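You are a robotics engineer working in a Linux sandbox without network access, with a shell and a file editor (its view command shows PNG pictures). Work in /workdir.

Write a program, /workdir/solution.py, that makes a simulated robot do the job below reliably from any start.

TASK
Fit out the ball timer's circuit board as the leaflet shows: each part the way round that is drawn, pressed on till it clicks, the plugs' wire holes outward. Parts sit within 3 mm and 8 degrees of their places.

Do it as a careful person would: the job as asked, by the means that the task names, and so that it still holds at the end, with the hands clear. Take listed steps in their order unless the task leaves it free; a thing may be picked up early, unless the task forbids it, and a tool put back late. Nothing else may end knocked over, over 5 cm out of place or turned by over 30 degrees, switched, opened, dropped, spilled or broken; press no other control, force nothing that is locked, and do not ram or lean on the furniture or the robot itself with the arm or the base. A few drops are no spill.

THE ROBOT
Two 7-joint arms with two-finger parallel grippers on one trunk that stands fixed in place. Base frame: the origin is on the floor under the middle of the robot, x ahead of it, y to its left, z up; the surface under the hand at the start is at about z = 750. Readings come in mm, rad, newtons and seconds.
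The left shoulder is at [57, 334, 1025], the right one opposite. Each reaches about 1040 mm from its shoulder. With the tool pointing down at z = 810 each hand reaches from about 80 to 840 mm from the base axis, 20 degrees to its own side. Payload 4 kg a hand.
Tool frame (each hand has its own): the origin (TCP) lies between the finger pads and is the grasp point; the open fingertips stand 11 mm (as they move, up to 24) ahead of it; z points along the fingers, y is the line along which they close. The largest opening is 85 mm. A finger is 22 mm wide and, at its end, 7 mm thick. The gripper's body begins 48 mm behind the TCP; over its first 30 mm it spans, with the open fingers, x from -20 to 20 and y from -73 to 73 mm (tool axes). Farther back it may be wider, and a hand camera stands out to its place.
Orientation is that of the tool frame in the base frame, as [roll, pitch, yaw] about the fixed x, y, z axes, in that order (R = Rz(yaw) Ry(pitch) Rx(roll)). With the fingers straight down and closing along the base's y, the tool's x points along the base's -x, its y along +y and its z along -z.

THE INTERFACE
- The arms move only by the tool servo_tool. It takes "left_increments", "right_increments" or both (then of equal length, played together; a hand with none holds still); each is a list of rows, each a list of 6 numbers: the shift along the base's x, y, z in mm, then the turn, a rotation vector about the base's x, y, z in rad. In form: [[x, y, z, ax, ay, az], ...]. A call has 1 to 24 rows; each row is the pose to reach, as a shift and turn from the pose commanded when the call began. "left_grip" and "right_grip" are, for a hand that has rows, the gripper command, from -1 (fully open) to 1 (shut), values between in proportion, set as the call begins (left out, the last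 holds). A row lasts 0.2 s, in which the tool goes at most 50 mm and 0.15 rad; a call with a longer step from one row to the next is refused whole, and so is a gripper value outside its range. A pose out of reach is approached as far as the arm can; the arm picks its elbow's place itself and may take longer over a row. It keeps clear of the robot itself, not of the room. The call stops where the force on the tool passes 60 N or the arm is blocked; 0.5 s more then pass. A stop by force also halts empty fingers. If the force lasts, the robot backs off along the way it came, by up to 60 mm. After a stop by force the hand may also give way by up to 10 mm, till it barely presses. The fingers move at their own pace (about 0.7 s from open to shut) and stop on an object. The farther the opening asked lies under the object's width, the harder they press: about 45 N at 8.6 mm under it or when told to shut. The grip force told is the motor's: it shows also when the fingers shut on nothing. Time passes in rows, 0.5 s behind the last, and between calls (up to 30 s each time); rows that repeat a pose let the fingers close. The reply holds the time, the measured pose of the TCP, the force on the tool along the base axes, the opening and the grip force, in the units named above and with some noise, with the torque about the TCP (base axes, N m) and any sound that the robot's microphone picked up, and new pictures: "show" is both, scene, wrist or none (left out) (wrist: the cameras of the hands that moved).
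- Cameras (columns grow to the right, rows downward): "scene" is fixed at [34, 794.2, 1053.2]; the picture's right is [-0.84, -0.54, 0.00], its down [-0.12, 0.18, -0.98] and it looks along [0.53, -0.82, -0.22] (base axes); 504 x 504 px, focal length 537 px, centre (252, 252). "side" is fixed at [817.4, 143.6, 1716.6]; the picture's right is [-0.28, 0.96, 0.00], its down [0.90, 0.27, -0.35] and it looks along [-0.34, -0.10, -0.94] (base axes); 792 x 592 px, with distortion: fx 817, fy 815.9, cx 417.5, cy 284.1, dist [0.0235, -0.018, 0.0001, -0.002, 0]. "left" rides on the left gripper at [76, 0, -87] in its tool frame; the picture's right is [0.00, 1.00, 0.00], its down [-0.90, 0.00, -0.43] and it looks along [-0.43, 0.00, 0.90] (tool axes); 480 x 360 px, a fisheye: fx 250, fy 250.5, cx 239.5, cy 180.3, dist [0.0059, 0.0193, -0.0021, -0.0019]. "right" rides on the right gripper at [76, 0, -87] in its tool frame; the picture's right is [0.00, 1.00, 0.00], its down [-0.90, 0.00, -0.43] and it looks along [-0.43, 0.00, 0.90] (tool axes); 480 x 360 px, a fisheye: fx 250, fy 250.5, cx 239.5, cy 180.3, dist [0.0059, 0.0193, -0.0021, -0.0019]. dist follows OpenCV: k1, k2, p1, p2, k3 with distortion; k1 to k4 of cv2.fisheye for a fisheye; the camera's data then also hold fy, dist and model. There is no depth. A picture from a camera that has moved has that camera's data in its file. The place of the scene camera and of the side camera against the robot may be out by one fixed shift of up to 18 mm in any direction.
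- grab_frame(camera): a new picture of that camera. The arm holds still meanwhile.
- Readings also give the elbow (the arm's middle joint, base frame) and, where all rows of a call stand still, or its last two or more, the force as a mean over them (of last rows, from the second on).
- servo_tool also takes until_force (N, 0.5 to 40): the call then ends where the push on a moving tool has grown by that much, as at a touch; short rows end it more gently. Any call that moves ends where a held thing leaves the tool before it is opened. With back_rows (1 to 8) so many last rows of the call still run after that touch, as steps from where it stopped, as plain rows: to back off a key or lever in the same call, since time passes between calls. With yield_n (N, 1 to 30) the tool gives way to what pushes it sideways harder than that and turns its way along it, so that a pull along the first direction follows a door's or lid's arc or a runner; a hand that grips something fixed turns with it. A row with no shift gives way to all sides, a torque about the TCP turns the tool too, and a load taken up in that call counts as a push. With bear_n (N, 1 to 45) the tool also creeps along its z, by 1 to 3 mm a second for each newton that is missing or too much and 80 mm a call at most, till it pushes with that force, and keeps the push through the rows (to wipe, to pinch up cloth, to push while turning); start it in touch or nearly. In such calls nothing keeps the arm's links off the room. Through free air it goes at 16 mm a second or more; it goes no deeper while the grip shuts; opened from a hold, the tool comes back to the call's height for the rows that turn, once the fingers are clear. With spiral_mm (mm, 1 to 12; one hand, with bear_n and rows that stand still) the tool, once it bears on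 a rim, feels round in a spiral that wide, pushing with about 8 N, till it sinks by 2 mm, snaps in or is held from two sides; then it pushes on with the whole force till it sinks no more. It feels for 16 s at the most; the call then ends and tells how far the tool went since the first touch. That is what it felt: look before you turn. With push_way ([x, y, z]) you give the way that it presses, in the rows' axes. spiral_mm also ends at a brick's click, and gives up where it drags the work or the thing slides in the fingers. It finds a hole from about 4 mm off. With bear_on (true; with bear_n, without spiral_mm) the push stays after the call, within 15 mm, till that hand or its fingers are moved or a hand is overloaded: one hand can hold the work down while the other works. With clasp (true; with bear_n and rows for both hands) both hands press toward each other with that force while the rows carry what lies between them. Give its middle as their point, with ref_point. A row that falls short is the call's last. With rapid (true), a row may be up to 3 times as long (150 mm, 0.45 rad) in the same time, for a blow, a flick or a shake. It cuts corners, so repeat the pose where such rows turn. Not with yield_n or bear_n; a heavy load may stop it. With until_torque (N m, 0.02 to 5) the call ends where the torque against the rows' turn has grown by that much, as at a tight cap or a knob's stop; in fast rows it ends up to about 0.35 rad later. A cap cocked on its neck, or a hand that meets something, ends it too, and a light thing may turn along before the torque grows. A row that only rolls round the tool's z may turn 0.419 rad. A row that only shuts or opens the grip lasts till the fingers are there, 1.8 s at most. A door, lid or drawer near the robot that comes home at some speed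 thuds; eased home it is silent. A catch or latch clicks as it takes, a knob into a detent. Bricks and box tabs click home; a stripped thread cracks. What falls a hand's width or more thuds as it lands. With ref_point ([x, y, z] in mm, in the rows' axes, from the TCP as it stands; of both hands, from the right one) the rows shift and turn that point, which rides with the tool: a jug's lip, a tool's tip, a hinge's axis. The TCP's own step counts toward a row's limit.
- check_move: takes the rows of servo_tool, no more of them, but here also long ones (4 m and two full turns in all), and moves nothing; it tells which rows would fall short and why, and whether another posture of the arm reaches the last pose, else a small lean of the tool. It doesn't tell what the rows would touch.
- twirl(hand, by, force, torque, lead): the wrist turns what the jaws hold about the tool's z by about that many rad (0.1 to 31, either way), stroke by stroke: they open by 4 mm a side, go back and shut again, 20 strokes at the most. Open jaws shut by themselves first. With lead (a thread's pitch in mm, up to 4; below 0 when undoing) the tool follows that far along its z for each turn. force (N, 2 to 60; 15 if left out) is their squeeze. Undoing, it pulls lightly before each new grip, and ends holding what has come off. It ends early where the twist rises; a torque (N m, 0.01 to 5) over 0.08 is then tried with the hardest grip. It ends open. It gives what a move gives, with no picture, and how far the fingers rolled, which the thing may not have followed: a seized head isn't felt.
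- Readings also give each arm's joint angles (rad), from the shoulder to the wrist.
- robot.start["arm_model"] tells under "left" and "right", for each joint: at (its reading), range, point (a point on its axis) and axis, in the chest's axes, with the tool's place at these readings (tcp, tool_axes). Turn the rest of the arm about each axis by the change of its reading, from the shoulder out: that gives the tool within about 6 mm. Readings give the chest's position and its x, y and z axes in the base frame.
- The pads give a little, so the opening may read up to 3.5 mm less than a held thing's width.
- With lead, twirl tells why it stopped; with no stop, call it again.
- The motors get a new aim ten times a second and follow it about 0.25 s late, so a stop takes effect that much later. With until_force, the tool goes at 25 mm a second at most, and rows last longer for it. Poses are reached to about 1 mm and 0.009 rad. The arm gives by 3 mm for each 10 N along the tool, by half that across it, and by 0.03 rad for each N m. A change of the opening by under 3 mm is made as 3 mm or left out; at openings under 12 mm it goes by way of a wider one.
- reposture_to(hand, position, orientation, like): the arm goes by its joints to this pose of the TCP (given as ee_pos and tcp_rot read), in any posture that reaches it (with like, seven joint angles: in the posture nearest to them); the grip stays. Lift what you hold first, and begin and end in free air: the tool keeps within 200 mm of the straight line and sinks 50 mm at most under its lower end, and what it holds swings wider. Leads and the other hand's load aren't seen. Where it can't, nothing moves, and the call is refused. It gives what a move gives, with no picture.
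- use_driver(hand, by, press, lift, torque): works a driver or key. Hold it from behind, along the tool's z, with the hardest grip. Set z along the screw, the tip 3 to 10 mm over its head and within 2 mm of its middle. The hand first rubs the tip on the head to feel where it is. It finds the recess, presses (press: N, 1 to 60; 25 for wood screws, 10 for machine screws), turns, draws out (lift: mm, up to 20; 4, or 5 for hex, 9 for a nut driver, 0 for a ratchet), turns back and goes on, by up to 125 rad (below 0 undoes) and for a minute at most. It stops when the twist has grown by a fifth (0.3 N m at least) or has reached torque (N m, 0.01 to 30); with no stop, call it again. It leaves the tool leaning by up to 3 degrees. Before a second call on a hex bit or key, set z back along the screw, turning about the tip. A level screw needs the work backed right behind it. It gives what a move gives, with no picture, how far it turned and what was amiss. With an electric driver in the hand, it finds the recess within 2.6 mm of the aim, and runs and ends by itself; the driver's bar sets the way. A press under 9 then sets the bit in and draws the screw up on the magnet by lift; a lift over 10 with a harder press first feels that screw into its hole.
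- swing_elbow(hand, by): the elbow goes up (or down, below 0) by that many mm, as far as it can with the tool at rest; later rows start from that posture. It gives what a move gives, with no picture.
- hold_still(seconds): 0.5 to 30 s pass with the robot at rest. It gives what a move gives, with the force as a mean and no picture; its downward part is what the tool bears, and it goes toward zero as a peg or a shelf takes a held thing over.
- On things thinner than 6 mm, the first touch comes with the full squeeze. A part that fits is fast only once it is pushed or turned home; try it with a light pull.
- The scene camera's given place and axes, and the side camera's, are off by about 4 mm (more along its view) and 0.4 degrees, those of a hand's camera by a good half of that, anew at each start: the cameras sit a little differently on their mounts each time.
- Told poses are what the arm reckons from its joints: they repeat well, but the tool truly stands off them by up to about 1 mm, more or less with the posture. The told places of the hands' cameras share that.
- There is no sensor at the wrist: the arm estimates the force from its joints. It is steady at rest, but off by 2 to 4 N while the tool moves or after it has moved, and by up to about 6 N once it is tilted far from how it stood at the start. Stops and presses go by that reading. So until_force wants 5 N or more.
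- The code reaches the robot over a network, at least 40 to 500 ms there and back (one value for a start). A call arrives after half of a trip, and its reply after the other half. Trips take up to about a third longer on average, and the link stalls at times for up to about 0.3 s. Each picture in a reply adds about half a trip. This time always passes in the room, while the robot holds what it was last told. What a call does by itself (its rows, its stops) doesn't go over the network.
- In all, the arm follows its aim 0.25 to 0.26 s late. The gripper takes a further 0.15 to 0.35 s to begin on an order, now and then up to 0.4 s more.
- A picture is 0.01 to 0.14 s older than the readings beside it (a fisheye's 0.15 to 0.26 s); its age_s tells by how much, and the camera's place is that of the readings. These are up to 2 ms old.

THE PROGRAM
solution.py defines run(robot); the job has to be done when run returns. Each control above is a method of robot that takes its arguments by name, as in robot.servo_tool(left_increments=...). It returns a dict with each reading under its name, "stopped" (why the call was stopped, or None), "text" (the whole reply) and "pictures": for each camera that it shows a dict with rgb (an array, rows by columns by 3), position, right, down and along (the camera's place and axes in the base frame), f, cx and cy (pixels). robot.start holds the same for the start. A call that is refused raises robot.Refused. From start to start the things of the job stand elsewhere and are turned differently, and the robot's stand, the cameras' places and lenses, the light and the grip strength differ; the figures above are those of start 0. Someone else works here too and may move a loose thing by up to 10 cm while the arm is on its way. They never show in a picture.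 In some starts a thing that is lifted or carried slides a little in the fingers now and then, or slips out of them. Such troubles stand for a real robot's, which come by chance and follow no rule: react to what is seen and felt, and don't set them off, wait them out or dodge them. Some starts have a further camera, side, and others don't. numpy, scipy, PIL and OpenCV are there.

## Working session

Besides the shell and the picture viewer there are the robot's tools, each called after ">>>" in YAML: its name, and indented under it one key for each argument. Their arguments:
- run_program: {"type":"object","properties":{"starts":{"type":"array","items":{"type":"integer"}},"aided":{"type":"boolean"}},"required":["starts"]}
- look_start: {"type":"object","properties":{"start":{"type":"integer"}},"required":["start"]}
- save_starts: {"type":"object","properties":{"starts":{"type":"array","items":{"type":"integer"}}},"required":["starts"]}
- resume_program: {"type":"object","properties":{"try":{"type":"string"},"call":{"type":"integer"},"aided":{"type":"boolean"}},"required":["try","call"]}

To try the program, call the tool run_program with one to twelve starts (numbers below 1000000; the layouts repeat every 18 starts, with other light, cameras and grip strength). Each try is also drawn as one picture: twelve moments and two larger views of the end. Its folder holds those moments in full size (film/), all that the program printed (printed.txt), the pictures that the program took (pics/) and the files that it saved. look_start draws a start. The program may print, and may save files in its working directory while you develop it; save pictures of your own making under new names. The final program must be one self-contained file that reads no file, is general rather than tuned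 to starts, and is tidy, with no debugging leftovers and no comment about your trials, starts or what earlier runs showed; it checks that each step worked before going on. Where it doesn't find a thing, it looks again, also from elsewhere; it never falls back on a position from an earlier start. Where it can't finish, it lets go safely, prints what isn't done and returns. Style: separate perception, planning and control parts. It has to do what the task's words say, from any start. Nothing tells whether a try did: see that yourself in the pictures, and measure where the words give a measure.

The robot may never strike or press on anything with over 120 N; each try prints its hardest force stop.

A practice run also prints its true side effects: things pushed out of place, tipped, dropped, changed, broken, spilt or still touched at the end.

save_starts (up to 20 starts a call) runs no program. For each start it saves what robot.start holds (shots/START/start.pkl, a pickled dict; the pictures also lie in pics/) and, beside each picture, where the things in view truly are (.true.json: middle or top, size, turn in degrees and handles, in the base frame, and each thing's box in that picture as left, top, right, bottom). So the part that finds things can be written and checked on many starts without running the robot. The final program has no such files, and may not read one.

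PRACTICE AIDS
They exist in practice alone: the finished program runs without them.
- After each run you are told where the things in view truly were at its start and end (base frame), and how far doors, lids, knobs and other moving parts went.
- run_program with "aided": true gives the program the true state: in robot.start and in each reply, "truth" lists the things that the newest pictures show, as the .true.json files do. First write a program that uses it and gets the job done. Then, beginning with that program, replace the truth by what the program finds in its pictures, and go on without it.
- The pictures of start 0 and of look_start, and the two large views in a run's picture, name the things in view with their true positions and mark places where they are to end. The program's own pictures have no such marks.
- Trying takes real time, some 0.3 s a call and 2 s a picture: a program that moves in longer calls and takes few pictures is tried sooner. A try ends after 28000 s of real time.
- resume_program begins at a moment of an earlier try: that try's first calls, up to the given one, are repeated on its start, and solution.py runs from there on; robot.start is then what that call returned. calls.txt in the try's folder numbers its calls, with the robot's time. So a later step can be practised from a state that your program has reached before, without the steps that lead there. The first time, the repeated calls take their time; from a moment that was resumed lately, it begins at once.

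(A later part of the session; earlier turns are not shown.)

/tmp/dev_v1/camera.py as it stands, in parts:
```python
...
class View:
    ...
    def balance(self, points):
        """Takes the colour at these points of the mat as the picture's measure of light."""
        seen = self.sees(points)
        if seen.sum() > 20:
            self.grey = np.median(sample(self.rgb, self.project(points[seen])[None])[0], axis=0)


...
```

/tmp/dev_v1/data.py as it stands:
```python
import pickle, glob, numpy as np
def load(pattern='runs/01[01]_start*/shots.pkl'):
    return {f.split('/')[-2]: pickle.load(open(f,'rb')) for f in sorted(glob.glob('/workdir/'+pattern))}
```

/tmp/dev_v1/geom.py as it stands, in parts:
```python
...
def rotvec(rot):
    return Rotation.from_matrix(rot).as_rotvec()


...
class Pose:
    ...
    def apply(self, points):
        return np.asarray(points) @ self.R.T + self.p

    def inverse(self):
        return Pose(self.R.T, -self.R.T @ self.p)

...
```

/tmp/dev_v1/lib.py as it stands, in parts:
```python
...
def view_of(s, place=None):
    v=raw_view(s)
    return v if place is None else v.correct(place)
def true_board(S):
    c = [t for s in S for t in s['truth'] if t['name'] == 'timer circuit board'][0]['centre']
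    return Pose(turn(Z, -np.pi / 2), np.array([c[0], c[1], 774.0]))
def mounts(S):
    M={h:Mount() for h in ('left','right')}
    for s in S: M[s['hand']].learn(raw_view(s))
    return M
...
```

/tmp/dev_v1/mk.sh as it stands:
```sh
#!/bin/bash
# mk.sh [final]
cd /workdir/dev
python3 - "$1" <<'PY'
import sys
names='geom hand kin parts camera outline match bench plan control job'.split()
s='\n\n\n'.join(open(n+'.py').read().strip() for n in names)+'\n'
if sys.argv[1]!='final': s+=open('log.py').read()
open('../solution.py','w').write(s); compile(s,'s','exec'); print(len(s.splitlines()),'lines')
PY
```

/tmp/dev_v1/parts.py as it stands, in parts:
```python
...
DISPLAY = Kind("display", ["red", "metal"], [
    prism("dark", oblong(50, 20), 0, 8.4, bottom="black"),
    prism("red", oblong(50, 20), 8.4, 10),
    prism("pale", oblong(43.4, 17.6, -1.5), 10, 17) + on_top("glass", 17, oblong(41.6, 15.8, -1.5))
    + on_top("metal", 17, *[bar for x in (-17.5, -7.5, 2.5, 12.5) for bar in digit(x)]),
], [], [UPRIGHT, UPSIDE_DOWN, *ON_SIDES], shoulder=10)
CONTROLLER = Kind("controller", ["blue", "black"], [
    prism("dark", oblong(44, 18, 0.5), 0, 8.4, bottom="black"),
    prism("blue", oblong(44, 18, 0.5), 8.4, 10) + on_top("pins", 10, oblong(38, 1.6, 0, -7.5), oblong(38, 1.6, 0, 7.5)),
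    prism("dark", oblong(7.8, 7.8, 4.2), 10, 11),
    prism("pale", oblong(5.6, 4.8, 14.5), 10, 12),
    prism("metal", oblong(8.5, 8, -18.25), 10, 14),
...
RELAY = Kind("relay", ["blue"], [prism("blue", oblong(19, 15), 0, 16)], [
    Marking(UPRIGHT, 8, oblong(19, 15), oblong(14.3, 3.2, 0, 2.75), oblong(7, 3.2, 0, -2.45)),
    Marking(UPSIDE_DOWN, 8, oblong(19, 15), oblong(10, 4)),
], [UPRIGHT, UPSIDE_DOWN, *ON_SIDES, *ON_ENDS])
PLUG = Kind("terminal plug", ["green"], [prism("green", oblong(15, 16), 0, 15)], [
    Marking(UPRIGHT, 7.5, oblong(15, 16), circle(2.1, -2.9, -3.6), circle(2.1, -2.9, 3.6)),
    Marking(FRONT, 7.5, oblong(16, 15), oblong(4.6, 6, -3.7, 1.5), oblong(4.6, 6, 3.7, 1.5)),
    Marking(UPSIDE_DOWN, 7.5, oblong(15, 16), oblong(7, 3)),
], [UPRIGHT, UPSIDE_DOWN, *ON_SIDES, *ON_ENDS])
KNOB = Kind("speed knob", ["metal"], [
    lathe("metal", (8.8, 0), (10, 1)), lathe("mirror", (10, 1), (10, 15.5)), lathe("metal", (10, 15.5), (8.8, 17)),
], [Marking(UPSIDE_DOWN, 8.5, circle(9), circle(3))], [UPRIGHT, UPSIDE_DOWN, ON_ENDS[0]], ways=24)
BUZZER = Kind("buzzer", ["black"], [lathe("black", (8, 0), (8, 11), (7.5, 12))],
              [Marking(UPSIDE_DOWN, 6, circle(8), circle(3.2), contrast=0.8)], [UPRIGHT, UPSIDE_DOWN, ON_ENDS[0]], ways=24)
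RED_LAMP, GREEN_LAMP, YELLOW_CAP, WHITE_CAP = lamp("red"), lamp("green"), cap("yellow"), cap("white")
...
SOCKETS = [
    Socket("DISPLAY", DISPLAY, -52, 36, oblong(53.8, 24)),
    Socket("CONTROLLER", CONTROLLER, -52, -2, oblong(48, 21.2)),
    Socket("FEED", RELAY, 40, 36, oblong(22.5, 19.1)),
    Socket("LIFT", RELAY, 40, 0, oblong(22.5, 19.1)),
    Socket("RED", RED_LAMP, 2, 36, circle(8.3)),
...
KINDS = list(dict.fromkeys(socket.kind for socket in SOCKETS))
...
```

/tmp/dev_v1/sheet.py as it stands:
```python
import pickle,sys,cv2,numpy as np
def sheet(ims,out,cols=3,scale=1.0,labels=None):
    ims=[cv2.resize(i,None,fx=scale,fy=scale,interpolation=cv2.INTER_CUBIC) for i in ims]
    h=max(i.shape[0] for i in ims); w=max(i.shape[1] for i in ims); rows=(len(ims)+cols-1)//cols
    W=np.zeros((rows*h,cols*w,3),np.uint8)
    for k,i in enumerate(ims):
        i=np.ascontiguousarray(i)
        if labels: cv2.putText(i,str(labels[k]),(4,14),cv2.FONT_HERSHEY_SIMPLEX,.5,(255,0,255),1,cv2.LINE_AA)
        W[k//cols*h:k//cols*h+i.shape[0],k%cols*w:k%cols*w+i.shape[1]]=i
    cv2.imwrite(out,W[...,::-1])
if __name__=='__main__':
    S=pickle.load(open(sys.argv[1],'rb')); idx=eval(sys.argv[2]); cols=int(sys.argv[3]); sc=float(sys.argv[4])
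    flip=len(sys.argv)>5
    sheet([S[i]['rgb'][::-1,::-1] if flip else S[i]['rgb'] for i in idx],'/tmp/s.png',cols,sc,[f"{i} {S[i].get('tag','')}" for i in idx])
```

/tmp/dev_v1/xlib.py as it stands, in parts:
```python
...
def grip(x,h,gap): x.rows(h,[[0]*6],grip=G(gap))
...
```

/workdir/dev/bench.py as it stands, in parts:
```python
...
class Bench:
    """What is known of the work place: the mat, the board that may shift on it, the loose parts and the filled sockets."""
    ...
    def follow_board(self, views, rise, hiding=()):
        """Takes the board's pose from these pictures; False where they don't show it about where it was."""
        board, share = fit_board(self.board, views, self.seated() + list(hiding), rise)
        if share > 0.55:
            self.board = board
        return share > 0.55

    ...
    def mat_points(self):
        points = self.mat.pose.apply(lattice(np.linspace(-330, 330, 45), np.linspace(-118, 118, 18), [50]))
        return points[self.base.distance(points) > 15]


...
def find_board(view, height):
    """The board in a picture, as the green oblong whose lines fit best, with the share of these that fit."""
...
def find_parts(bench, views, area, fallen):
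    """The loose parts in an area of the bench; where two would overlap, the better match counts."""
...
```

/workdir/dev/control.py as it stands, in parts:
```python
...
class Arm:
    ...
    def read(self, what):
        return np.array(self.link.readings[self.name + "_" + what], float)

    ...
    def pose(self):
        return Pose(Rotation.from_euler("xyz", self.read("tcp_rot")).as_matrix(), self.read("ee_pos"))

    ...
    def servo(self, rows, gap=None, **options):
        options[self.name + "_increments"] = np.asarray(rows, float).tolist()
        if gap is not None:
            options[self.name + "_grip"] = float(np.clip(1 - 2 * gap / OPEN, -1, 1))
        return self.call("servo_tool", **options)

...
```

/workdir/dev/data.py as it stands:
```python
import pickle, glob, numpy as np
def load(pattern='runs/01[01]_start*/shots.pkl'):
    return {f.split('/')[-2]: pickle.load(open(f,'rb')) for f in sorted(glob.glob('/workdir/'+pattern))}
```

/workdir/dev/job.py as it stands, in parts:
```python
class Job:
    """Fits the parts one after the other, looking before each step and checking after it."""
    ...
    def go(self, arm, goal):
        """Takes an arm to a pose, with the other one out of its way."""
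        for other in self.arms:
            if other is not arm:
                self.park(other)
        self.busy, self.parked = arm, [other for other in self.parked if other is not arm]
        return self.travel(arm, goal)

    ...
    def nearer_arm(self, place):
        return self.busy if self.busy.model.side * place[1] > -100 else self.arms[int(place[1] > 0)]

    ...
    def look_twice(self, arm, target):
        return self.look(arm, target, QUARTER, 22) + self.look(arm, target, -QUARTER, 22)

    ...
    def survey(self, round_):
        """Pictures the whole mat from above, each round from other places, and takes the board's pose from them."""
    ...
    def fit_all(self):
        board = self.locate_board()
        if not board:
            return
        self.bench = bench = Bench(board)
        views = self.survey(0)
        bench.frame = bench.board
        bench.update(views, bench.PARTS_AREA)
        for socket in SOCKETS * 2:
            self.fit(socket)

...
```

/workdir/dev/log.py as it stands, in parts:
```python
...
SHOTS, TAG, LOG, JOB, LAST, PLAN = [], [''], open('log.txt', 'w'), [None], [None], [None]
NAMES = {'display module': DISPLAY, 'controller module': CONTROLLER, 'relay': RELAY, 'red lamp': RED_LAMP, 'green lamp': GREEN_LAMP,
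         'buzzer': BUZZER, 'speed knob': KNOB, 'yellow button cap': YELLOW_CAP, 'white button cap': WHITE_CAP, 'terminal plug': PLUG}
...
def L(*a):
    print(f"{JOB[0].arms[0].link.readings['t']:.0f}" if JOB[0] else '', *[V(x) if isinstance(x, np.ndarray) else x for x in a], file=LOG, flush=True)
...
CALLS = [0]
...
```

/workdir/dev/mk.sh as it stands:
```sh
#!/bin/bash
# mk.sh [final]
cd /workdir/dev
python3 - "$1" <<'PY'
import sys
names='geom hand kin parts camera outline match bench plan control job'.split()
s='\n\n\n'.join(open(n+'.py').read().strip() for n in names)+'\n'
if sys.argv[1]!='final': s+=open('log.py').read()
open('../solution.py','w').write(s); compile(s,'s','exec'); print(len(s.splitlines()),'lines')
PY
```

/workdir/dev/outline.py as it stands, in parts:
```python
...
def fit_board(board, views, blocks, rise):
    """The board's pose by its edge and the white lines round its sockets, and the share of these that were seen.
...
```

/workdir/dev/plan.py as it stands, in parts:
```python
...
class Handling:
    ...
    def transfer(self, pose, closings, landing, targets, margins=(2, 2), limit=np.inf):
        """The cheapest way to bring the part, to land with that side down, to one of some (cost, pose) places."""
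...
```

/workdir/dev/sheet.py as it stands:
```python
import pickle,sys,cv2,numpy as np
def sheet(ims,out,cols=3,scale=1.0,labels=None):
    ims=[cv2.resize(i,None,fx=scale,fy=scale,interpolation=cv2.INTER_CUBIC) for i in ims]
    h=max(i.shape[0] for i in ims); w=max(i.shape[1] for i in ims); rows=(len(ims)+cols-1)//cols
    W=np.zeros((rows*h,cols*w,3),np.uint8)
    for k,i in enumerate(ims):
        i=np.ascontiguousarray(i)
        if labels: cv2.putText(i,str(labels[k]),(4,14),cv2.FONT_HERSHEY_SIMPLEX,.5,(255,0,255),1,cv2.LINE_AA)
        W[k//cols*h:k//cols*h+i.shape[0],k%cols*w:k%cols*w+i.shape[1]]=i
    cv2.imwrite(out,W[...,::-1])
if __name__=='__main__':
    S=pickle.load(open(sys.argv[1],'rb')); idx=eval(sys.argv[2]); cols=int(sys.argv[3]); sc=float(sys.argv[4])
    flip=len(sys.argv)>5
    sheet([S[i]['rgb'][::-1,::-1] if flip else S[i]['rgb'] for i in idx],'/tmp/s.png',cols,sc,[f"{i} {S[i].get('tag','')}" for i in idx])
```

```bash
_wrap(Job, 'inspect', lambda r, self, part, *a: r or L('  NOT THERE', part.pose.p, f'{part.quality:.2f}'), _tag('inspect'))
_wrap(Job, 'pick', lambda r, self, arm, *a: r or L('   PICK FAILED', f'gap {arm.gap:.1f}'), _tag('pick'))
_wrap(Job, 'seat', lambda r, self, arm, *a: r or L('   SEAT FAILED', f'gap {arm.gap:.1f}'), _tag('seat'))
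_wrap(Job, 'let_go', lambda *a: 0, lambda self, arm, *a: arm.load is None and L('   DROPPED at', arm.pose.p))
_wrap(Job, 'go', lambda r, self, arm, goal, **k: r or L('   GO FAILED', arm.name, goal.p, arm.pose.p))
_wrap(Arm, 'touch_down', lambda r, self, goal, beyond: (beyond == 8 or r is not None and not beyond) and L('   touch', r if r is None else round(r, 1), f'gap {self.gap:.1f}'))
_wrap(Arm, 'press', lambda r, *a: PRESS.append(r))
_wrap(Arm, 'push_home', _home)
_wrap(Job, '__init__', lambda r, self, robot: JOB.__setitem__(0, self))
_run = run
def run(robot):
    t0 = time.time()
    try: _run(robot)
    except Exception: print(traceback.format_exc()[-1500:])
    L('end real', round(time.time() - t0), 'pics', len(SHOTS), *[x.mount.place for x in JOB[0].arms])
    pickle.dump(SHOTS, open('shots.pkl', 'wb'))
''')
s=open('log.py').read().replace(", *([_err(PLAN[0].kind, Pose(UPRIGHT, goal.p))] * 0))",")"); open('log.py','w').write(s)
EOF
./mk.sh; cat /tmp/t9.py; cat /tmp/p1.py; cat /tmp/t7.py
```

```text
1661 lines
__name__='x'; exec(open('/tmp/t2.py').read())
ims=[]
for r,S in D.items():
    TB=true_board(S); t0=time.time()
    v=[view_of(s,CAL[r,s['hand']]) for s in S if s['tag']=='find'][0]
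    B,sh=find_board(v,774); print(r,'board',B.p-TB.p,round(sh,2),np.degrees(rotvec(B.R@TB.R.T))[2].round(1),f'{time.time()-t0:.1f}s')
    bench=Bench(B); V=[view_of(s,CAL[r,s['hand']]) for s in S if s['tag']=='survey']
    for w in V: w.balance(bench.mat_points())
    bench.board,sh=fit_board(B,V,np.array([4,4,4,.001,.001,.02]),6)
    t0=time.time(); P=find_parts(bench,V,KINDS,*bench.PARTS_AREA)
    T={}
    for s in S:
        if s['tag']=='survey':
            for t in s['truth']:
                if t['name'] in K: T[tuple(t['centre'])]=K[t['name']]
    ok=[];bad=[]
    for p in P:
        m=[c for c,k in T.items() if k is p.kind and np.linalg.norm(p.pose.p-c)<8]
        if m: ok.append(f'{p.kind.name[:3]}{p.quality:.2f}/{p.margin:.2f}'); T.pop(m[0])
        else: bad.append(f'{p.kind.name[:6]}{p.quality:.2f}/{p.margin:.2f}{bench.board.inverse().apply(p.pose.p).round()[:2]}')
    print('  ',' '.join(ok),f'{time.time()-t0:.0f}s'); print('   FALSE',bad,'MISSED',[(k.name,c) for c,k in T.items()])
    L,_,_=plan_view(V,bench.board.shifted(-Z*8),*bench.PARTS_AREA,1.); ims.append((L[::-1]*120).clip(0,255).astype(np.uint8))
sheet(ims,'/tmp/s.png',2,.8,list(D))
exec(open('/workdir/dev/lib.py').read())
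import re, json
K={'display module':DISPLAY,'controller module':CONTROLLER,'relay':RELAY,'red lamp':RED_LAMP,'green lamp':GREEN_LAMP,'buzzer':BUZZER,'speed knob':KNOB,'yellow button cap':YELLOW_CAP,'white button cap':WHITE_CAP,'terminal plug':PLUG}
st=pickle.load(open('/workdir/shots/0/start.pkl','rb'))
ARMS=[ArmModel(st['arm_model'][h],np.array(st['chest position']),st['chest axes']) for h in ('left','right')]
D=load()
def layouts():
    L={}
    for blk in open('/tmp/all.txt').read().split('== ')[1:]:
        k=int(blk.split()[0]); parts=[]; board=None
        for line in blk.split('\n')[1:]:
            m=re.match(r'\s+([a-z ]+) (\[.*?\]) (\[.*?\]) (\S+) (\S+) (\[.*\])',line)
            if not m: continue
            c=np.array(json.loads(m[2]))
            if m[1]=='timer circuit board': board=c
            if m[1]=='ball timer leaflet' and board is None: board=c-[182,-30,0]
            if m[1] in K:
                R=turn(Z,np.radians(float(m[4])))@turn(Y,np.radians(float(m[5]))); kind=K[m[1]]
                fl=757 if json.loads(m[6])[0]>752 else 750
                parts.append(Part(kind,Pose(R,np.r_[c[:2],fl+kind.drop(R)])))
        for r,S in D.items():
            if int(r.split('start')[1])%18==k: board=true_board(S).p
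        board={4:np.array([640.,10]),11:np.array([740.,10])}.get(k,board)
        if board is not None: L[k]=Pose(turn(Z,-np.pi/2),np.r_[board[:2],774.]),parts
    return L
def lean(R): return np.degrees(np.arctan2(R[2,0],-R[2,2]))
def desc(p):
    a,b=p.source@p.grip.pose,p.target@p.grip.pose
    return f"{'L' if p.arm.side>0 else 'R'}{lean(a.R):.0f}>{lean(b.R):.0f}/w{p.grip.width:.0f}+{p.opening-p.grip.width:.0f}/c{p.cost:.1f}"+(f'/cov{pad_cover(KIND,p.grip.pose,p.grip.width):.2f}/f{p.target.p[2]-757-KIND.drop(p.target.R):.0f}' if abs(lean(a.R)-lean(b.R))>30 else '')
if __name__=='__main__':
  for k,(B,parts) in layouts().items():
    if len(sys.argv)>1 and str(k) not in sys.argv[1:]: continue
    bench=Bench(B); bench.loose=parts; busy=ARMS[0]; out=[]; t0=time.time()
    for s in SOCKETS:
        part=next((p for p in bench.loose if p.kind is s.kind),None)
        if part is None: continue
        o=s.label[:4]+':'; KIND=s.kind
        for it in range(5):
            p=Handling(bench,ARMS,busy,part,s).next_transfer()
            if not p: o+='FAIL '; break
            o+=desc(p); busy=p.arm; R=p.target.R
            if p.seats: break
            o+=' '
            d=-R[2]; n=np.argmax(abs(d)); d2=np.eye(3)[n]*np.sign(d[n]); ax=cross(d2,d)
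            if np.linalg.norm(ax)>1e-6 and not ('lamp' in KIND.name and n!=2): R=R@turn(unit(ax),angle_between(d,d2))
            part.pose=Pose(R,np.r_[p.target.p[:2],757+part.kind.drop(R)])
        bench.loose.remove(part); bench.filled.append(s); out.append(o)
    print(k,B.p[:2],f'{time.time()-t0:.0f}s',' | '.join(x for x in out if ' ' in x or float(x.split('/c')[1][:3])>1.25))
__name__='x'; exec(open('/tmp/t2.py').read())
rng=np.random.default_rng(0); ims=[];lab=[]
for name in (sys.argv[1].split(',') if len(sys.argv)>1 else K):
    out=[]
    for r,t,kind,V,ss in cases([name]):
        t0=time.time(); c=np.array(t['centre']); g=c+rng.normal(0,2,3)
        p=identify(kind,V,g,[757,750]); R=p.pose.R
        tilt=np.degrees(np.arccos(R[2,2].clip(-1,1))); yaw=np.degrees(np.arctan2(R[1,0],R[0,0])); per=360/kind.ways
        dy=(yaw-t['yaw']+per/2)%per-per/2
        print(f"{r[9:]} {name[:9]:9} n{len(V)} tilt {t['tilt']:3}/{tilt:3.0f} dyaw {0 if kind.round else dy:5.1f} dp {np.round(p.pose.p-c,1)} q {p.quality:.2f} m {p.margin:.0f} {time.time()-t0:.1f}s")
        ims.append(overlay(Patch(V[0],g,kind,12),p.pose,120)); lab.append(r[9:])
sheet(ims,'/tmp/s.png',12,1,lab)
```

```bash
cd /workdir/dev; cat >> lib.py <<'EOF'
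K={'display module':DISPLAY,'controller module':CONTROLLER,'relay':RELAY,'red lamp':RED_LAMP,'green lamp':GREEN_LAMP,'buzzer':BUZZER,'speed knob':KNOB,'yellow button cap':YELLOW_CAP,'white button cap':WHITE_CAP,'terminal plug':PLUG}
KN={k.name:k for k in KINDS}
def bench_of(s):
    B=Bench(Pose(*s['frame'])); B.board=Pose(*s['board']); B.filled=[SOCKETS[k] for k in s['filled']]; return B
def views_of(S,B):
    V=[view_of(s,s['place']) for s in S]
    for v in V: v.balance(B.mat_points())
    return V
EOF
cat > /tmp/c1.py <<'EOF'
import sys; sys.path.insert(0,'/workdir/dev')
from lib import *
for f in sorted(glob.glob('/workdir/runs/'+(sys.argv[1] if len(sys.argv)>1 else '01[0-3]_*')+'/shots.pkl')):
    S=pickle.load(open(f,'rb')); n=[k for k,s in enumerate(S) if s['tag']=='survey'][0]
    while S[n]['tag']=='survey': n+=1
    S=S[:n]; TB=true_board(S); M=mounts(S); t0=time.time()
    s=[s for s in S if s['tag'] in('find','')][-1]
    B,sh=find_board(view_of(s,M[s['hand']].place),774); print(f.split('/')[-2],'find',B.p-TB.p,round(sh,2),end=' ')
    bench=Bench(B); V=[view_of(s,M[s['hand']].place) for s in S if s['tag']=='survey']
    for w in V: w.balance(bench.mat_points())
    B,sh=fit_board(B,V,[],4); bench=Bench(B); print('survey',B.p-TB.p,round(sh,2),np.degrees(rotvec(B.R@TB.R.T))[2].round(1),end=' ')
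    P=find_parts(bench,V,bench.PARTS_AREA,None)
    T={tuple(t['centre']):K[t['name']] for s in S if s['tag']=='survey' for t in s['truth'] if t['name'] in K}
    ok=[];bad=[]
    for p in P:
        m=[c for c,k in T.items() if k is p.kind and np.linalg.norm(p.pose.p-c)<8]
        if m: ok.append(f'{p.kind.name[:3]}{p.quality:.2f}') if p.quality<.5 else 0; T.pop(m[0])
        else: bad.append(f'{p.kind.name[:5]}{p.quality:.2f}')
    print(f'{time.time()-t0:.0f}s weak',*ok,'FALSE',*bad,'MISSED',[(k.name,c) for c,k in T.items()])
EOF
python3 /tmp/c1.py; sed -i "s/{4:np.array(\[640.,10\])/{4:np.array([690.,10])/" /tmp/p1.py; python3 /tmp/p1.py 2 8 12 5 | cut -c1-600
```

```text
010_start19 find [0.95 1.29 0.29] 0.89 survey [-0.02  0.78  1.59] 0.88 0.0 12s weak FALSE speed0.68 displ0.13 MISSED [('display', (634.0, 262.0, 763.0)), ('speed knob', (547.0, 146.0, 765.0))]
010_start26 find [ 0.21 -0.62  1.71] 0.72 survey [ 1.96 -0.82  0.11] 0.75 -0.3 11s weak dis0.43 con0.39 FALSE MISSED [('red lamp', (732.0, 282.0, 756.0)), ('buzzer', (788.0, 277.0, 756.0)), ('white button cap', (678.0, 223.0, 762.0))]
011_start20 find [ 1.07  0.32 -0.18] 0.89 survey [ 0.08  0.55 -0.59] 0.84 0.1 9s weak dis0.36 buz0.48 FALSE MISSED [('speed knob', (557.0, 152.0, 765.0)), ('white button cap', (751.0, 216.0, 756.0))]
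011_start21 find [0.08 0.76 1.88] 0.85 survey [-0.11  0.5   2.09] 0.87 -0.0 7s weak ter0.35 buz0.48 FALSE contr0.12 MISSED [('display', (748.0, 374.0, 765.0)), ('speed knob', (690.0, 396.0, 765.0))]
011_start23 find [1.57 0.34 2.25] 0.86 survey [1.19 0.18 1.75] 0.88 -0.0 11s weak gre0.44 FALSE speed0.77 contr0.16 MISSED [('display', (605.0, 299.0, 765.0)), ('speed knob', (640.0, 239.0, 765.0))]
011_start24 find [ 1.68 -0.08 -0.74] 0.88 survey [ 0.88 -0.13  0.35] 0.82 0.2 11s weak dis0.36 con0.42 gre0.20 FALSE speed0.37 contr0.14 yello0.23 speed0.12 MISSED [('red lamp', (502.0, 380.0, 763.0)), ('speed knob', (571.0, 337.0, 765.0))]
011_start25 find [-0.18  0.86 -0.66] 0.88 survey [-0.33  0.31 -0.09] 0.82 -0.1 10s weak con0.49 gre0.18 FALSE speed0.63 MISSED [('display', (560.0, 279.0, 765.0)), ('white button cap', (623.0, 315.0, 755.0))]
011_start30 find [-0.69  1.35  0.58] 0.84 survey [-0.26  0.58  0.14] 0.82 0.0 7s weak dis0.48 con0.47 ter0.31 FALSE contr0.25 MISSED [('red lamp', (651.0, 349.0, 763.0)), ('speed knob', (705.0, 380.0, 765.0))]
011_start32 find [ 1.15 -0.04  0.84] 0.9 survey [ 1.13 -0.5   0.36] 0.87 -0.1 7s weak dis0.48 FALSE MISSED [('red lamp', (648.0, 314.0, 763.0)), ('buzzer', (643.0, 365.0, 756.0)), ('speed knob', (566.0, 299.0, 765.0))]
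011_start33 find [1.32 2.08 1.47] 0.89 survey [1.71 0.81 2.18] 0.88 -0.2 10s weak FALSE white0.72 MISSED [('yellow button cap', (620.0, 314.0, 755.0)), ('white button cap', (583.0, 246.0, 762.0))]
012_start0 find [ 0.51 -1.25 -0.22] 0.89 survey [ 0.11 -0.76 -1.97] 0.74 -0.3 15s weak dis0.40 FALSE MISSED []
012_start1 find [1.58 0.67 1.76] 0.85 survey [1.34 0.27 0.04] 0.88 0.0 16s weak con0.49 dis0.32 FALSE displ0.13 displ0.10 MISSED []
013_start22 find [-0.51  0.78  0.16] 0.9 survey [0.31 0.01 0.47] 0.86 -0.1 17s weak dis0.48 con0.39 FALSE MISSED []
013_start39 find [-0.81 -1.76 -1.11] 0.83 survey [-0.5  -0.79 -0.73] 0.9 -0.2 15s weak dis0.47 rel0.41 ter0.44 buz0.41 FALSE speed0.49 displ0.12 MISSED []
2 [ 690. -140.] 5s RED:R0>0/w13+16/c2.4 R58>-33/w13+16/c2.2/cov0.62/f5 R-0>0/w13+16/c0.5 | GREE:R-0>-0/w13+16/c2.4 L58>-33/w13+16/c2.3/cov0.62/f5 R-0>0/w13+16/c0.6 | WHIT:L-20>50/w13+8/c2.9/cov0.31/f-0 R-0>0/w13+16/c0.6
5 [740.  10.] 8s CONT:R20>20/w45+16/c1.5 | RED:L0>0/w13+16/c2.9 L58>-33/w13+16/c2.4/cov0.62/f5 L20>20/w13+16/c0.9 | GREE:R-10>-10/w13+16/c3.9 R58>-33/w13+16/c2.5/cov0.62/f5 R-20>-20/w13+16/c0.9
8 [790. -90.] 27s DISP:L10>10/w50+16/c2.5 R30>30/w50+16/c1.6 | CONT:R20>20/w45+16/c1.3 | RED:L0>0/w13+16/c2.7 L58>-33/w13+16/c2.3/cov0.62/f5 R-30>-30/w13+16/c1.2 | GREE:R0>0/w13+16/c2.3 R58>-33/w13+16/c2.2/cov0.62/f5 R20>20/w13+16/c0.9 | BUZZ:R58>-17/w16+16/c1.9/cov0.56/f-0 R-20>49/w16+16/c1.4/cov0.79/f0 R10>10/w16+16/c0.6 | WHIT:R-30>-30/w13+16/c1.3 | GATE:R0>0/w16+16/c1.0 R20>20/w15+16/c0.7
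12 [740.  60.] 6s RED:L-0>-0/w13+16/c2.5 R58>-33/w13+16/c2.4/cov0.62/f5 L20>20/w13+16/c1.0 | GREE:L58>-33/w13+16/c2.3/cov0.62/f5 L10>10/w13+16/c0.7 | GATE:R0>0/w15+12/c2.2 R30>-42/w16+16/c1.6/cov0.51/f-0 R10>10/w15+16/c0.6
```

```bash
cd /workdir/dev; cat > /tmp/c2.py <<'EOF'
import sys; sys.path.insert(0,'/workdir/dev')
from lib import *
for f in sorted(glob.glob('/workdir/runs/01[01]_*/shots.pkl'))[:4]:
    S=pickle.load(open(f,'rb')); print(f, [(s['tag'][:3],s['hand'][0]) for s in S[:16]])
    n=[k for k,s in enumerate(S) if s['tag']=='survey'][-1]+1
    M=mounts(S[:n]); A=mounts(S)
    for h in M: print('  ',h,M[h].place,A[h].place,[round(s,2) for _,s in M[h].fits])
EOF
python3 /tmp/c2.py
```

```text
/workdir/runs/010_start19/shots.pkl [('fin', 'r'), ('sur', 'r'), ('sur', 'r'), ('gre', 'r'), ('gre', 'r'), ('rel', 'r'), ('rel', 'r'), ('con', 'r'), ('con', 'r'), ('ter', 'r'), ('ter', 'r'), ('ter', 'r'), ('ter', 'r'), ('yel', 'r'), ('yel', 'r'), ('rel', 'r')]
   left [ 75.73   0.2  -87.11] [ 75.73   0.18 -87.03] [np.float64(0.99), np.float64(1.0)]
   right [ 73.31  -2.98 -83.36] [ 73.31  -2.98 -83.36] [np.float64(0.88), np.float64(0.85), np.float64(0.94), np.float64(0.73), np.float64(0.65), np.float64(0.68), np.float64(0.51), np.float64(0.83), np.float64(0.82), np.float64(0.85), np.float64(0.82), np.float64(0.99), np.float64(0.69), np.float64(0.82), np.float64(0.81), np.float64(0.84), np.float64(0.98), np.float64(0.85), np.float64(0.99), np.float64(0.94), np.float64(1.0)]
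/workdir/runs/010_start26/shots.pkl [('fin', 'r'), ('sur', 'r'), ('sur', 'r'), ('ter', 'r'), ('ter', 'r'), ('con', 'r'), ('con', 'r'), ('ter', 'r'), ('ter', 'r'), ('gre', 'r'), ('gre', 'r'), ('rel', 'r'), ('rel', 'r'), ('yel', 'r'), ('yel', 'r'), ('rel', 'r')]
   left [ 74.72  -0.72 -85.9 ] [ 74.67  -0.55 -85.92] [np.float64(0.92), np.float64(0.92)]
   right [ 73.67   0.35 -84.29] [ 73.67   0.35 -84.29] [np.float64(0.85), np.float64(0.88), np.float64(0.85), np.float64(0.95), np.float64(0.85), np.float64(0.77), np.float64(0.9), np.float64(0.97), np.float64(0.95), np.float64(0.61), np.float64(0.58), np.float64(0.74), np.float64(0.53), np.float64(0.72), np.float64(0.55), np.float64(0.75), np.float64(0.55)]
/workdir/runs/011_start20/shots.pkl [('fin', 'r'), ('sur', 'r'), ('sur', 'r'), ('rel', 'r'), ('rel', 'r'), ('ter', 'r'), ('ter', 'r'), ('ter', 'r'), ('ter', 'r'), ('gre', 'r'), ('gre', 'r'), ('con', 'r'), ('con', 'r'), ('red', 'r'), ('red', 'r'), ('rel', 'r')]
   left [ 74.56   2.57 -84.93] [ 74.58   2.64 -84.85] [np.float64(1.0), np.float64(1.0)]
   right [ 73.83  -1.67 -89.01] [ 73.83  -1.67 -89.01] [np.float64(0.97), np.float64(0.73), np.float64(0.82), np.float64(0.82), np.float64(0.83), np.float64(0.92), np.float64(0.75), np.float64(0.95), np.float64(0.77), np.float64(0.98), np.float64(0.98), np.float64(0.98), np.float64(0.99), np.float64(0.97), np.float64(0.95), np.float64(0.97), np.float64(1.0)]
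/workdir/runs/011_start21/shots.pkl [('fin', 'r'), ('sur', 'r'), ('sur', 'r'), ('ter', 'r'), ('ter', 'r'), ('ter', 'r'), ('ter', 'r'), ('rel', 'r'), ('rel', 'r'), ('gre', 'r'), ('gre', 'r'), ('con', 'r'), ('con', 'r'), ('ter', 'r'), ('ter', 'r'), ('sur', 'l')]
   left [ 74.46   1.28 -87.78] [ 74.44   1.34 -87.75] [np.float64(0.93), np.float64(0.99)]
   right [ 74.83   1.65 -89.09] [ 74.83   1.65 -89.09] [np.float64(1.0), np.float64(1.0), np.float64(1.0), np.float64(0.95), np.float64(1.0), np.float64(1.0), np.float64(0.84), np.float64(1.0), np.float64(1.0), np.float64(0.98), np.float64(0.98), np.float64(1.0), np.float64(0.94), np.float64(0.75), np.float64(0.7)]
```

```bash
cd /workdir/dev; python3 - <<'EOF'
s=open('/tmp/c1.py').read()
s=s.replace("    while S[n]['tag']=='survey': n+=1\n    S=S[:n];","    S=[s for s in S if s['tag'] in ('find','','survey')][:7];")
open('/tmp/c1.py','w').write(s)
s=open('job.py').read()
a='''        views = self.survey(0)
        bench.frame = bench.board
'''
assert a in s
s=s.replace(a,'''        views = self.survey(0)
        bench.follow_board(self.look_twice(self.nearer_arm(board.p), board.p), 2)
        bench.frame = bench.board
''')
open('job.py','w').write(s)
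EOF
python3 /tmp/c1.py '01[01]_*' | sed 's/find.*survey//'
cat > exp2.py <<'EOF'


_rng = np.random.default_rng(int(time.time()) % 1000)
_done = set()
_seat0 = Job.seat
def _seat(self, arm, part, transfer):
    key = tuple(np.round(self.bench.board.inverse().apply(transfer.target.p) / 10).tolist())
    if key not in _done:
        _done.add(key)
        on = self.bench.board.inverse().apply(transfer.target.p)
        f = _rng.uniform(0, 1)
        spot = self.bench.board.apply([np.clip(on[0] + _rng.normal(0, 30), -85, 85), on[1] * f + (1 - f) * -50, on[2] + 30])
        goal = Pose(transfer.target.R, spot) @ transfer.grip.pose
        if self.go(arm, goal):
            L('   TEST DROP', f'c{CALLS[0]}', self.bench.board.inverse().apply(spot))
            arm.servo(arm.STILL * 2, transfer.grip.width + 8)
            T = [t for t in LAST[0] if NAMES.get(t['name']) is part.kind]
            if T:
                t = min(T, key=lambda t: np.linalg.norm(spot - t['centre']))
                L('   LIES', self.bench.board.inverse().apply(t['centre']), 'tilt', t['tilt'])
            arm.servo(arm.STILL, 0)
    return _seat0(self, arm, part, transfer)
Job.seat = _seat
EOF
./mk.sh
```

```text
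010_start19  [0.31 1.11 0.72] 0.86 -0.0 16s weak dis0.30 FALSE MISSED []
010_start26  [ 0.59 -1.29  1.22] 0.75 0.0 17s weak dis0.39 con0.40 buz0.21 FALSE MISSED []
011_start20  [ 0.66  0.62 -0.62] 0.77 0.1 14s weak dis0.48 FALSE MISSED []
011_start21  [0.58 0.62 1.4 ] 0.78 -0.0 16s weak ter0.35 buz0.43 FALSE MISSED []
011_start23  [1.35 0.88 0.22] 0.83 -0.1 17s weak dis0.47 gre0.46 FALSE contr0.13 MISSED []
011_start24  [ 1.54  0.51 -0.66] 0.83 0.1 16s weak dis0.43 con0.43 gre0.22 FALSE displ0.11 contr0.12 MISSED []
011_start25  [-0.16  0.25 -0.07] 0.83 -0.1 15s weak dis0.42 con0.49 whi0.38 gre0.18 FALSE MISSED []
011_start30  [0.31 0.6  0.19] 0.76 -0.1 16s weak dis0.47 con0.47 ter0.47 gre0.49 FALSE contr0.21 green0.46 MISSED [('terminal plug', (601.0, -295.0, 758.0))]
011_start32  [-0.29 -0.98  0.73] 0.77 -0.2 13s weak dis0.37 whi0.41 buz0.26 FALSE MISSED []
011_start33  [ 0.7  -0.14  3.24] 0.74 0.1 15s weak dis0.34 FALSE MISSED []
1662 lines
```

>>> run_program:
  starts: [44,48,38,41]
  aided: true

```text
start 44: the program ran to its end; ended at 1441 s after 725 calls; force stops 0; side effects: none; picture: runs/014_start44/film.png
truly, at the start (base frame, mm): display module middle [735.0, 78.0, 765.0], turned 55.0 degrees; controller module middle [640.0, -401.0, 764.0], turned 101.0 degrees; relay middle [672.0, -165.0, 765.0], turned -101.0 degrees; relay middle [696.0, -98.0, 765.0], turned -30.0 degrees; red lamp middle [732.0, 282.0, 756.0], turned -17.0 degrees; green lamp middle [684.0, -247.0, 763.0], turned 6.0 degrees; buzzer middle [788.0, 277.0, 756.0], turned 63.0 degrees; speed knob middle [650.0, 32.0, 765.0], turned -100.0 degrees; yellow button cap middle [654.0, -121.0, 762.0], turned 28.0 degrees; white button cap middle [678.0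, 223.0, 762.0], turned -154.0 degrees; terminal plug middle [709.0, -410.0, 764.0], turned 96.0 degrees; terminal plug middle [762.0, -401.0, 764.0], turned -109.0 degrees; grey work board middle [740.0, -90.0, 753.0], turned -90.0 degrees; timer circuit board middle [790.0, -90.0, 770.0], turned -90.0 degrees
truly, at the end (base frame, mm): display module middle [825.0, -38.0, 786.0], turned -90.0 degrees; controller module middle [787.0, -38.0, 784.0], turned -90.0 degrees; relay middle [826.0, -130.0, 785.0], turned -90.0 degrees; relay middle [790.0, -130.0, 785.0], turned -90.0 degrees; red lamp middle [826.0, -92.0, 787.0], turned 139.0 degrees; green lamp middle [790.0, -92.0, 787.0], turned 138.0 degrees; buzzer middle [753.0, -132.0, 783.0], turned 89.0 degrees; speed knob middle [753.0, -92.0, 786.0], turned 18.0 degrees; yellow button cap middle [752.0, -20.0, 782.0], turned -89.0 degrees; white button cap middle [752.0, -54.0, 782.0], turned -90.0 degrees; terminal plug middle [778.0, -168.0, 784.0], turned -89.0 degrees; terminal plug middle [820.0, -168.0, 784.0], turned -90.0 degrees
truly, parts that move: ctrl key slides from 0 (shut) to 2 (open) mm: -0 at the start, -0 to -0 on the way, -0 at the end; fn key slides from 0 (shut) to 2 (open) mm: -0 at the start, -0 to -0 on the way, -0 at the end; alt key slides from 0 (shut) to 2 (open) mm: -0 at the start, -0 to -0 on the way, -0 at the end; left shift key slides from 0 (shut) to 2 (open) mm: -0 at the start, -0 to -0 on the way, -0 at the end; carrying handle turns from 0 (shut) to 90 (open) degrees: 0 at the start, 0 to 0 on the way, 0 at the end
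All parts are fitted.

start 48: the program ran to its end; ended at 1639 s after 685 calls; force stops 0; side effects: none; picture: runs/014_start48/film.png
truly, at the start (base frame, mm): display module middle [609.0, 225.0, 765.0], turned -2.0 degrees; controller module middle [626.0, -54.0, 764.0], turned 151.0 degrees; relay middle [745.0, -272.0, 765.0], turned -157.0 degrees; relay middle [661.0, -225.0, 765.0], turned -38.0 degrees; red lamp middle [651.0, 349.0, 763.0], turned -62.0 degrees; green lamp middle [574.0, -155.0, 763.0], turned 102.0 degrees; buzzer middle [581.0, 269.0, 763.0], turned -41.0 degrees; speed knob middle [705.0, 380.0, 765.0], turned 70.0 degrees; yellow button cap middle [641.0, 96.0, 762.0], turned 78.0 degrees; white button cap middle [781.0, 280.0, 762.0], turned -58.0 degrees; terminal plug middle [568.0, 65.0, 764.0], turned -54.0 degrees; terminal plug middle [601.0, -295.0, 758.0], turned -161.0 degrees; grey work board middle [690.0, 60.0, 753.0], turned -90.0 degrees; timer circuit board middle [740.0, 60.0, 770.0], turned -90.0 degrees
truly, at the end (base frame, mm): display module middle [777.0, 112.0, 786.0], turned -90.0 degrees; controller module middle [739.0, 112.0, 784.0], turned -90.0 degrees; relay middle [741.0, 20.0, 785.0], turned -90.0 degrees; relay middle [777.0, 20.0, 785.0], turned -90.0 degrees; red lamp middle [777.0, 58.0, 787.0], turned -159.0 degrees; green lamp middle [741.0, 58.0, 787.0], turned -101.0 degrees; buzzer middle [704.0, 18.0, 783.0], turned 110.0 degrees; speed knob middle [704.0, 58.0, 786.0], turned -164.0 degrees; yellow button cap middle [704.0, 130.0, 782.0], turned 180.0 degrees; white button cap middle [704.0, 96.0, 782.0], turned -90.0 degrees; terminal plug middle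 [771.0, -18.0, 784.0], turned -90.0 degrees; terminal plug middle [729.0, -18.0, 784.0], turned -90.0 degrees
truly, parts that move: alt key slides from 0 (shut) to 2 (open) mm: -0 at the start, -0 to -0 on the way, -0 at the end; left shift key slides from 0 (shut) to 2 (open) mm: -0 at the start, -0 to -0 on the way, -0 at the end; space key slides from 0 (shut) to 2 (open) mm: -0 at the start, -0 to -0 on the way, -0 at the end; X key slides from 0 (shut) to 2 (open) mm: -0 at the start, -0 to -0 on the way, -0 at the end; ctrl key slides from 0 (shut) to 2 (open) mm: -0 at the start, -0 to -0 on the way, -0 at the end; fn key slides from 0 (shut) to 2 (open) mm: -0 at the start, -0 to -0 on the way, -0 at the end; carrying handle turns from 0 (shut) to 90 (open) degrees: 0 at the start, 0 to 0 on the way, 0 at the end; C key slides from 0 (shut) to 2 (open) mm: -0 at the start, -0 to -0 on the way, -0 at the end
All parts are fitted.

start 38: the program ran to its end; ended at 1027 s after 484 calls; force stops 0; side effects: none; picture: runs/014_start38/film.png
truly, at the start (base frame, mm): display module middle [622.0, 140.0, 765.0], turned -25.0 degrees; controller module middle [572.0, -179.0, 764.0], turned 37.0 degrees; relay middle [731.0, -371.0, 765.0], turned -26.0 degrees; relay middle [539.0, -117.0, 765.0], turned -51.0 degrees; red lamp middle [570.0, -135.0, 763.0], turned -99.0 degrees; green lamp middle [578.0, -251.0, 763.0], turned -34.0 degrees; buzzer middle [727.0, 66.0, 763.0], turned -24.0 degrees; speed knob middle [557.0, 152.0, 765.0], turned 141.0 degrees; yellow button cap middle [640.0, 45.0, 762.0], turned 35.0 degrees; white button cap middle [751.0, 216.0, 756.0], turned 156.0 degrees; terminal plug middle [546.0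, -367.0, 764.0], turned -43.0 degrees; terminal plug middle [656.0, -356.0, 764.0], turned 19.0 degrees; grey work board middle [640.0, -140.0, 753.0], turned -90.0 degrees; timer circuit board middle [690.0, -140.0, 770.0], turned -90.0 degrees; ctrl key middle [865.0, 340.0, 854.0], slid to -0.0 (shut 0.0, open 2.0); left shift key middle [888.0, 346.0, 854.0], slid to -0.0 (shut 0.0, open 2.0)
truly, at the end (base frame, mm): display module middle [727.0, -88.0, 786.0], turned -90.0 degrees; controller module middle [689.0, -87.0, 784.0], turned -90.0 degrees; relay middle [691.0, -180.0, 785.0], turned -90.0 degrees; relay middle [727.0, -180.0, 785.0], turned -90.0 degrees; red lamp middle [727.0, -142.0, 787.0], turned -76.0 degrees; green lamp middle [691.0, -142.0, 787.0], turned -109.0 degrees; buzzer middle [654.0, -182.0, 783.0], turned 70.0 degrees; speed knob middle [654.0, -142.0, 786.0], turned -89.0 degrees; yellow button cap middle [654.0, -70.0, 782.0], turned 0.0 degrees; white button cap middle [654.0, -104.0, 782.0], turned 90.0 degrees; terminal plug middle [679.0, -218.0, 784.0], turned -90.0 degrees; terminal plug middle [721.0, -218.0, 784.0], turned -90.0 degrees; cardboard sheet middle [620.0, 582.0, 751.0], turned -82.0 degrees
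truly, parts that move: ctrl key slides from 0 (shut) to 2 (open) mm: -0 at the start, -0 to -0 on the way, -0 at the end; left shift key slides from 0 (shut) to 2 (open) mm: -0 at the start, -0 to -0 on the way, -0 at the end; space key slides from 0 (shut) to 2 (open) mm: -0 at the start, -0 to -0 on the way, -0 at the end; caps key slides from 0 (shut) to 2 (open) mm: -0 at the start, -0 to -0 on the way, -0 at the end; carrying handle turns from 0 (shut) to 90 (open) degrees: 0 at the start, 0 to 0 on the way, 0 at the end; fn key slides from 0 (shut) to 2 (open) mm: -0 at the start, -0 to -0 on the way, -0 at the end; alt key slides from 0 (shut) to 2 (open) mm: -0 at the start, -0 to -0 on the way, -0 at the end; tab key slides from 0 (shut) to 2 (open) mm: -0 at the start, -0 to -0 on the way, -0 at the end
All parts are fitted.

start 41: the program ran to its end; ended at 1010 s after 435 calls; force stops 0; side effects: none; picture: runs/014_start41/film.png
truly, at the start (base frame, mm): display module middle [605.0, 299.0, 765.0], turned -27.0 degrees; controller module middle [632.0, -183.0, 764.0], turned 83.0 degrees; relay middle [701.0, -142.0, 765.0], turned -75.0 degrees; relay middle [646.0, -1.0, 765.0], turned -1.0 degrees; red lamp middle [713.0, 285.0, 763.0], turned -16.0 degrees; green lamp middle [771.0, -339.0, 756.0], turned -81.0 degrees; buzzer middle [619.0, 54.0, 763.0], turned -153.0 degrees; speed knob middle [640.0, 239.0, 765.0], turned 61.0 degrees; yellow button cap middle [603.0, 137.0, 762.0], turned -94.0 degrees; white button cap middle [664.0, 162.0, 762.0], turned 72.0 degrees; terminal plug middle [569.0, -213.0, 764.0], turned -25.0 degrees; terminal plug middle [599.0, -47.0, 764.0], turned -158.0 degrees; grey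 work board middle [690.0, 10.0, 753.0], turned -90.0 degrees; timer circuit board middle [740.0, 10.0, 770.0], turned -90.0 degrees
truly, at the end (base frame, mm): display module middle [777.0, 62.0, 786.0], turned -90.0 degrees; controller module middle [739.0, 63.0, 785.0], turned -90.0 degrees; relay middle [777.0, -30.0, 785.0], turned -91.0 degrees; relay middle [741.0, -30.0, 785.0], turned -91.0 degrees; red lamp middle [777.0, 8.0, 787.0], turned 128.0 degrees; green lamp middle [741.0, 8.0, 787.0], turned -108.0 degrees; buzzer middle [704.0, -32.0, 783.0], turned -162.0 degrees; speed knob middle [704.0, 8.0, 786.0], turned -138.0 degrees; yellow button cap middle [704.0, 80.0, 782.0], turned 0.0 degrees; white button cap middle [704.0, 46.0, 782.0], turned 0.0 degrees; terminal plug middle [729.0, -68.0, 784.0], turned -90.0 degrees; terminal plug middle [771.0, -68.0, 784.0], turned -90.0 degrees
truly, parts that move: fn key slides from 0 (shut) to 2 (open) mm: -0 at the start, -0 to -0 on the way, -0 at the end; alt key slides from 0 (shut) to 2 (open) mm: -0 at the start, -0 to -0 on the way, -0 at the end; left shift key slides from 0 (shut) to 2 (open) mm: -0 at the start, -0 to -0 on the way, -0 at the end; space key slides from 0 (shut) to 2 (open) mm: -0 at the start, -0 to -0 on the way, -0 at the end; ctrl key slides from 0 (shut) to 2 (open) mm: -0 at the start, -0 to -0 on the way, -0 at the end; carrying handle turns from 0 (shut) to 90 (open) degrees: 0 at the start, 0 to 0 on the way, 0 at the end; left arrow key slides from 0 (shut) to 2 (open) mm: -0 at the start, -0 to -0 on the way, -0 at the end; up arrow key slides from 0 (shut) to 2 (open) mm: -0 at the start, -0 to -0 on the way, -0 at the end
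All parts are fitted.
```

```bash
cd /workdir; ls runs | tail -20; wc -l dev/*.py solution.py; cat dev/mk.sh
```

```text
008_start0
009_start0
010_start19
010_start26
011_start20
011_start21
011_start23
011_start24
011_start25
011_start30
011_start32
011_start33
012_start0
012_start1
013_start22
013_start39
014_start38
014_start41
014_start44
014_start48
   214 dev/bench.py
    52 dev/c1.py
    20 dev/cam.py
    84 dev/camera.py
   157 dev/control.py
     3 dev/data.py
    15 dev/e1.py
    24 dev/e2.py
    22 dev/e3.py
    29 dev/e4.py
    15 dev/e5.py
    15 dev/e6.py
    12 dev/e7.py
    25 dev/e8.py
    45 dev/exp1.py
    23 dev/exp2.py
    46 dev/fitboard.py
    54 dev/geom.py
    60 dev/hand.py
   227 dev/job.py
    67 dev/kin.py
    35 dev/lib.py
    81 dev/log.py
   168 dev/match.py
   122 dev/outline.py
   158 dev/parts.py
   258 dev/plan.py
    14 dev/sheet.py
    11 dev/swivel.py
    23 dev/x2.py
    54 dev/xlib.py
  1662 solution.py
  3795 total
#!/bin/bash
# mk.sh [final]
cd /workdir/dev
python3 - "$1" <<'PY'
import sys
names='geom hand kin parts camera outline match bench plan control job'.split()
s='\n\n\n'.join(open(n+'.py').read().strip() for n in names)+'\n'
if sys.argv[1]!='final': s+=open('log.py').read()
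open('../solution.py','w').write(s); compile(s,'s','exec'); print(len(s.splitlines()),'lines')
PY
```

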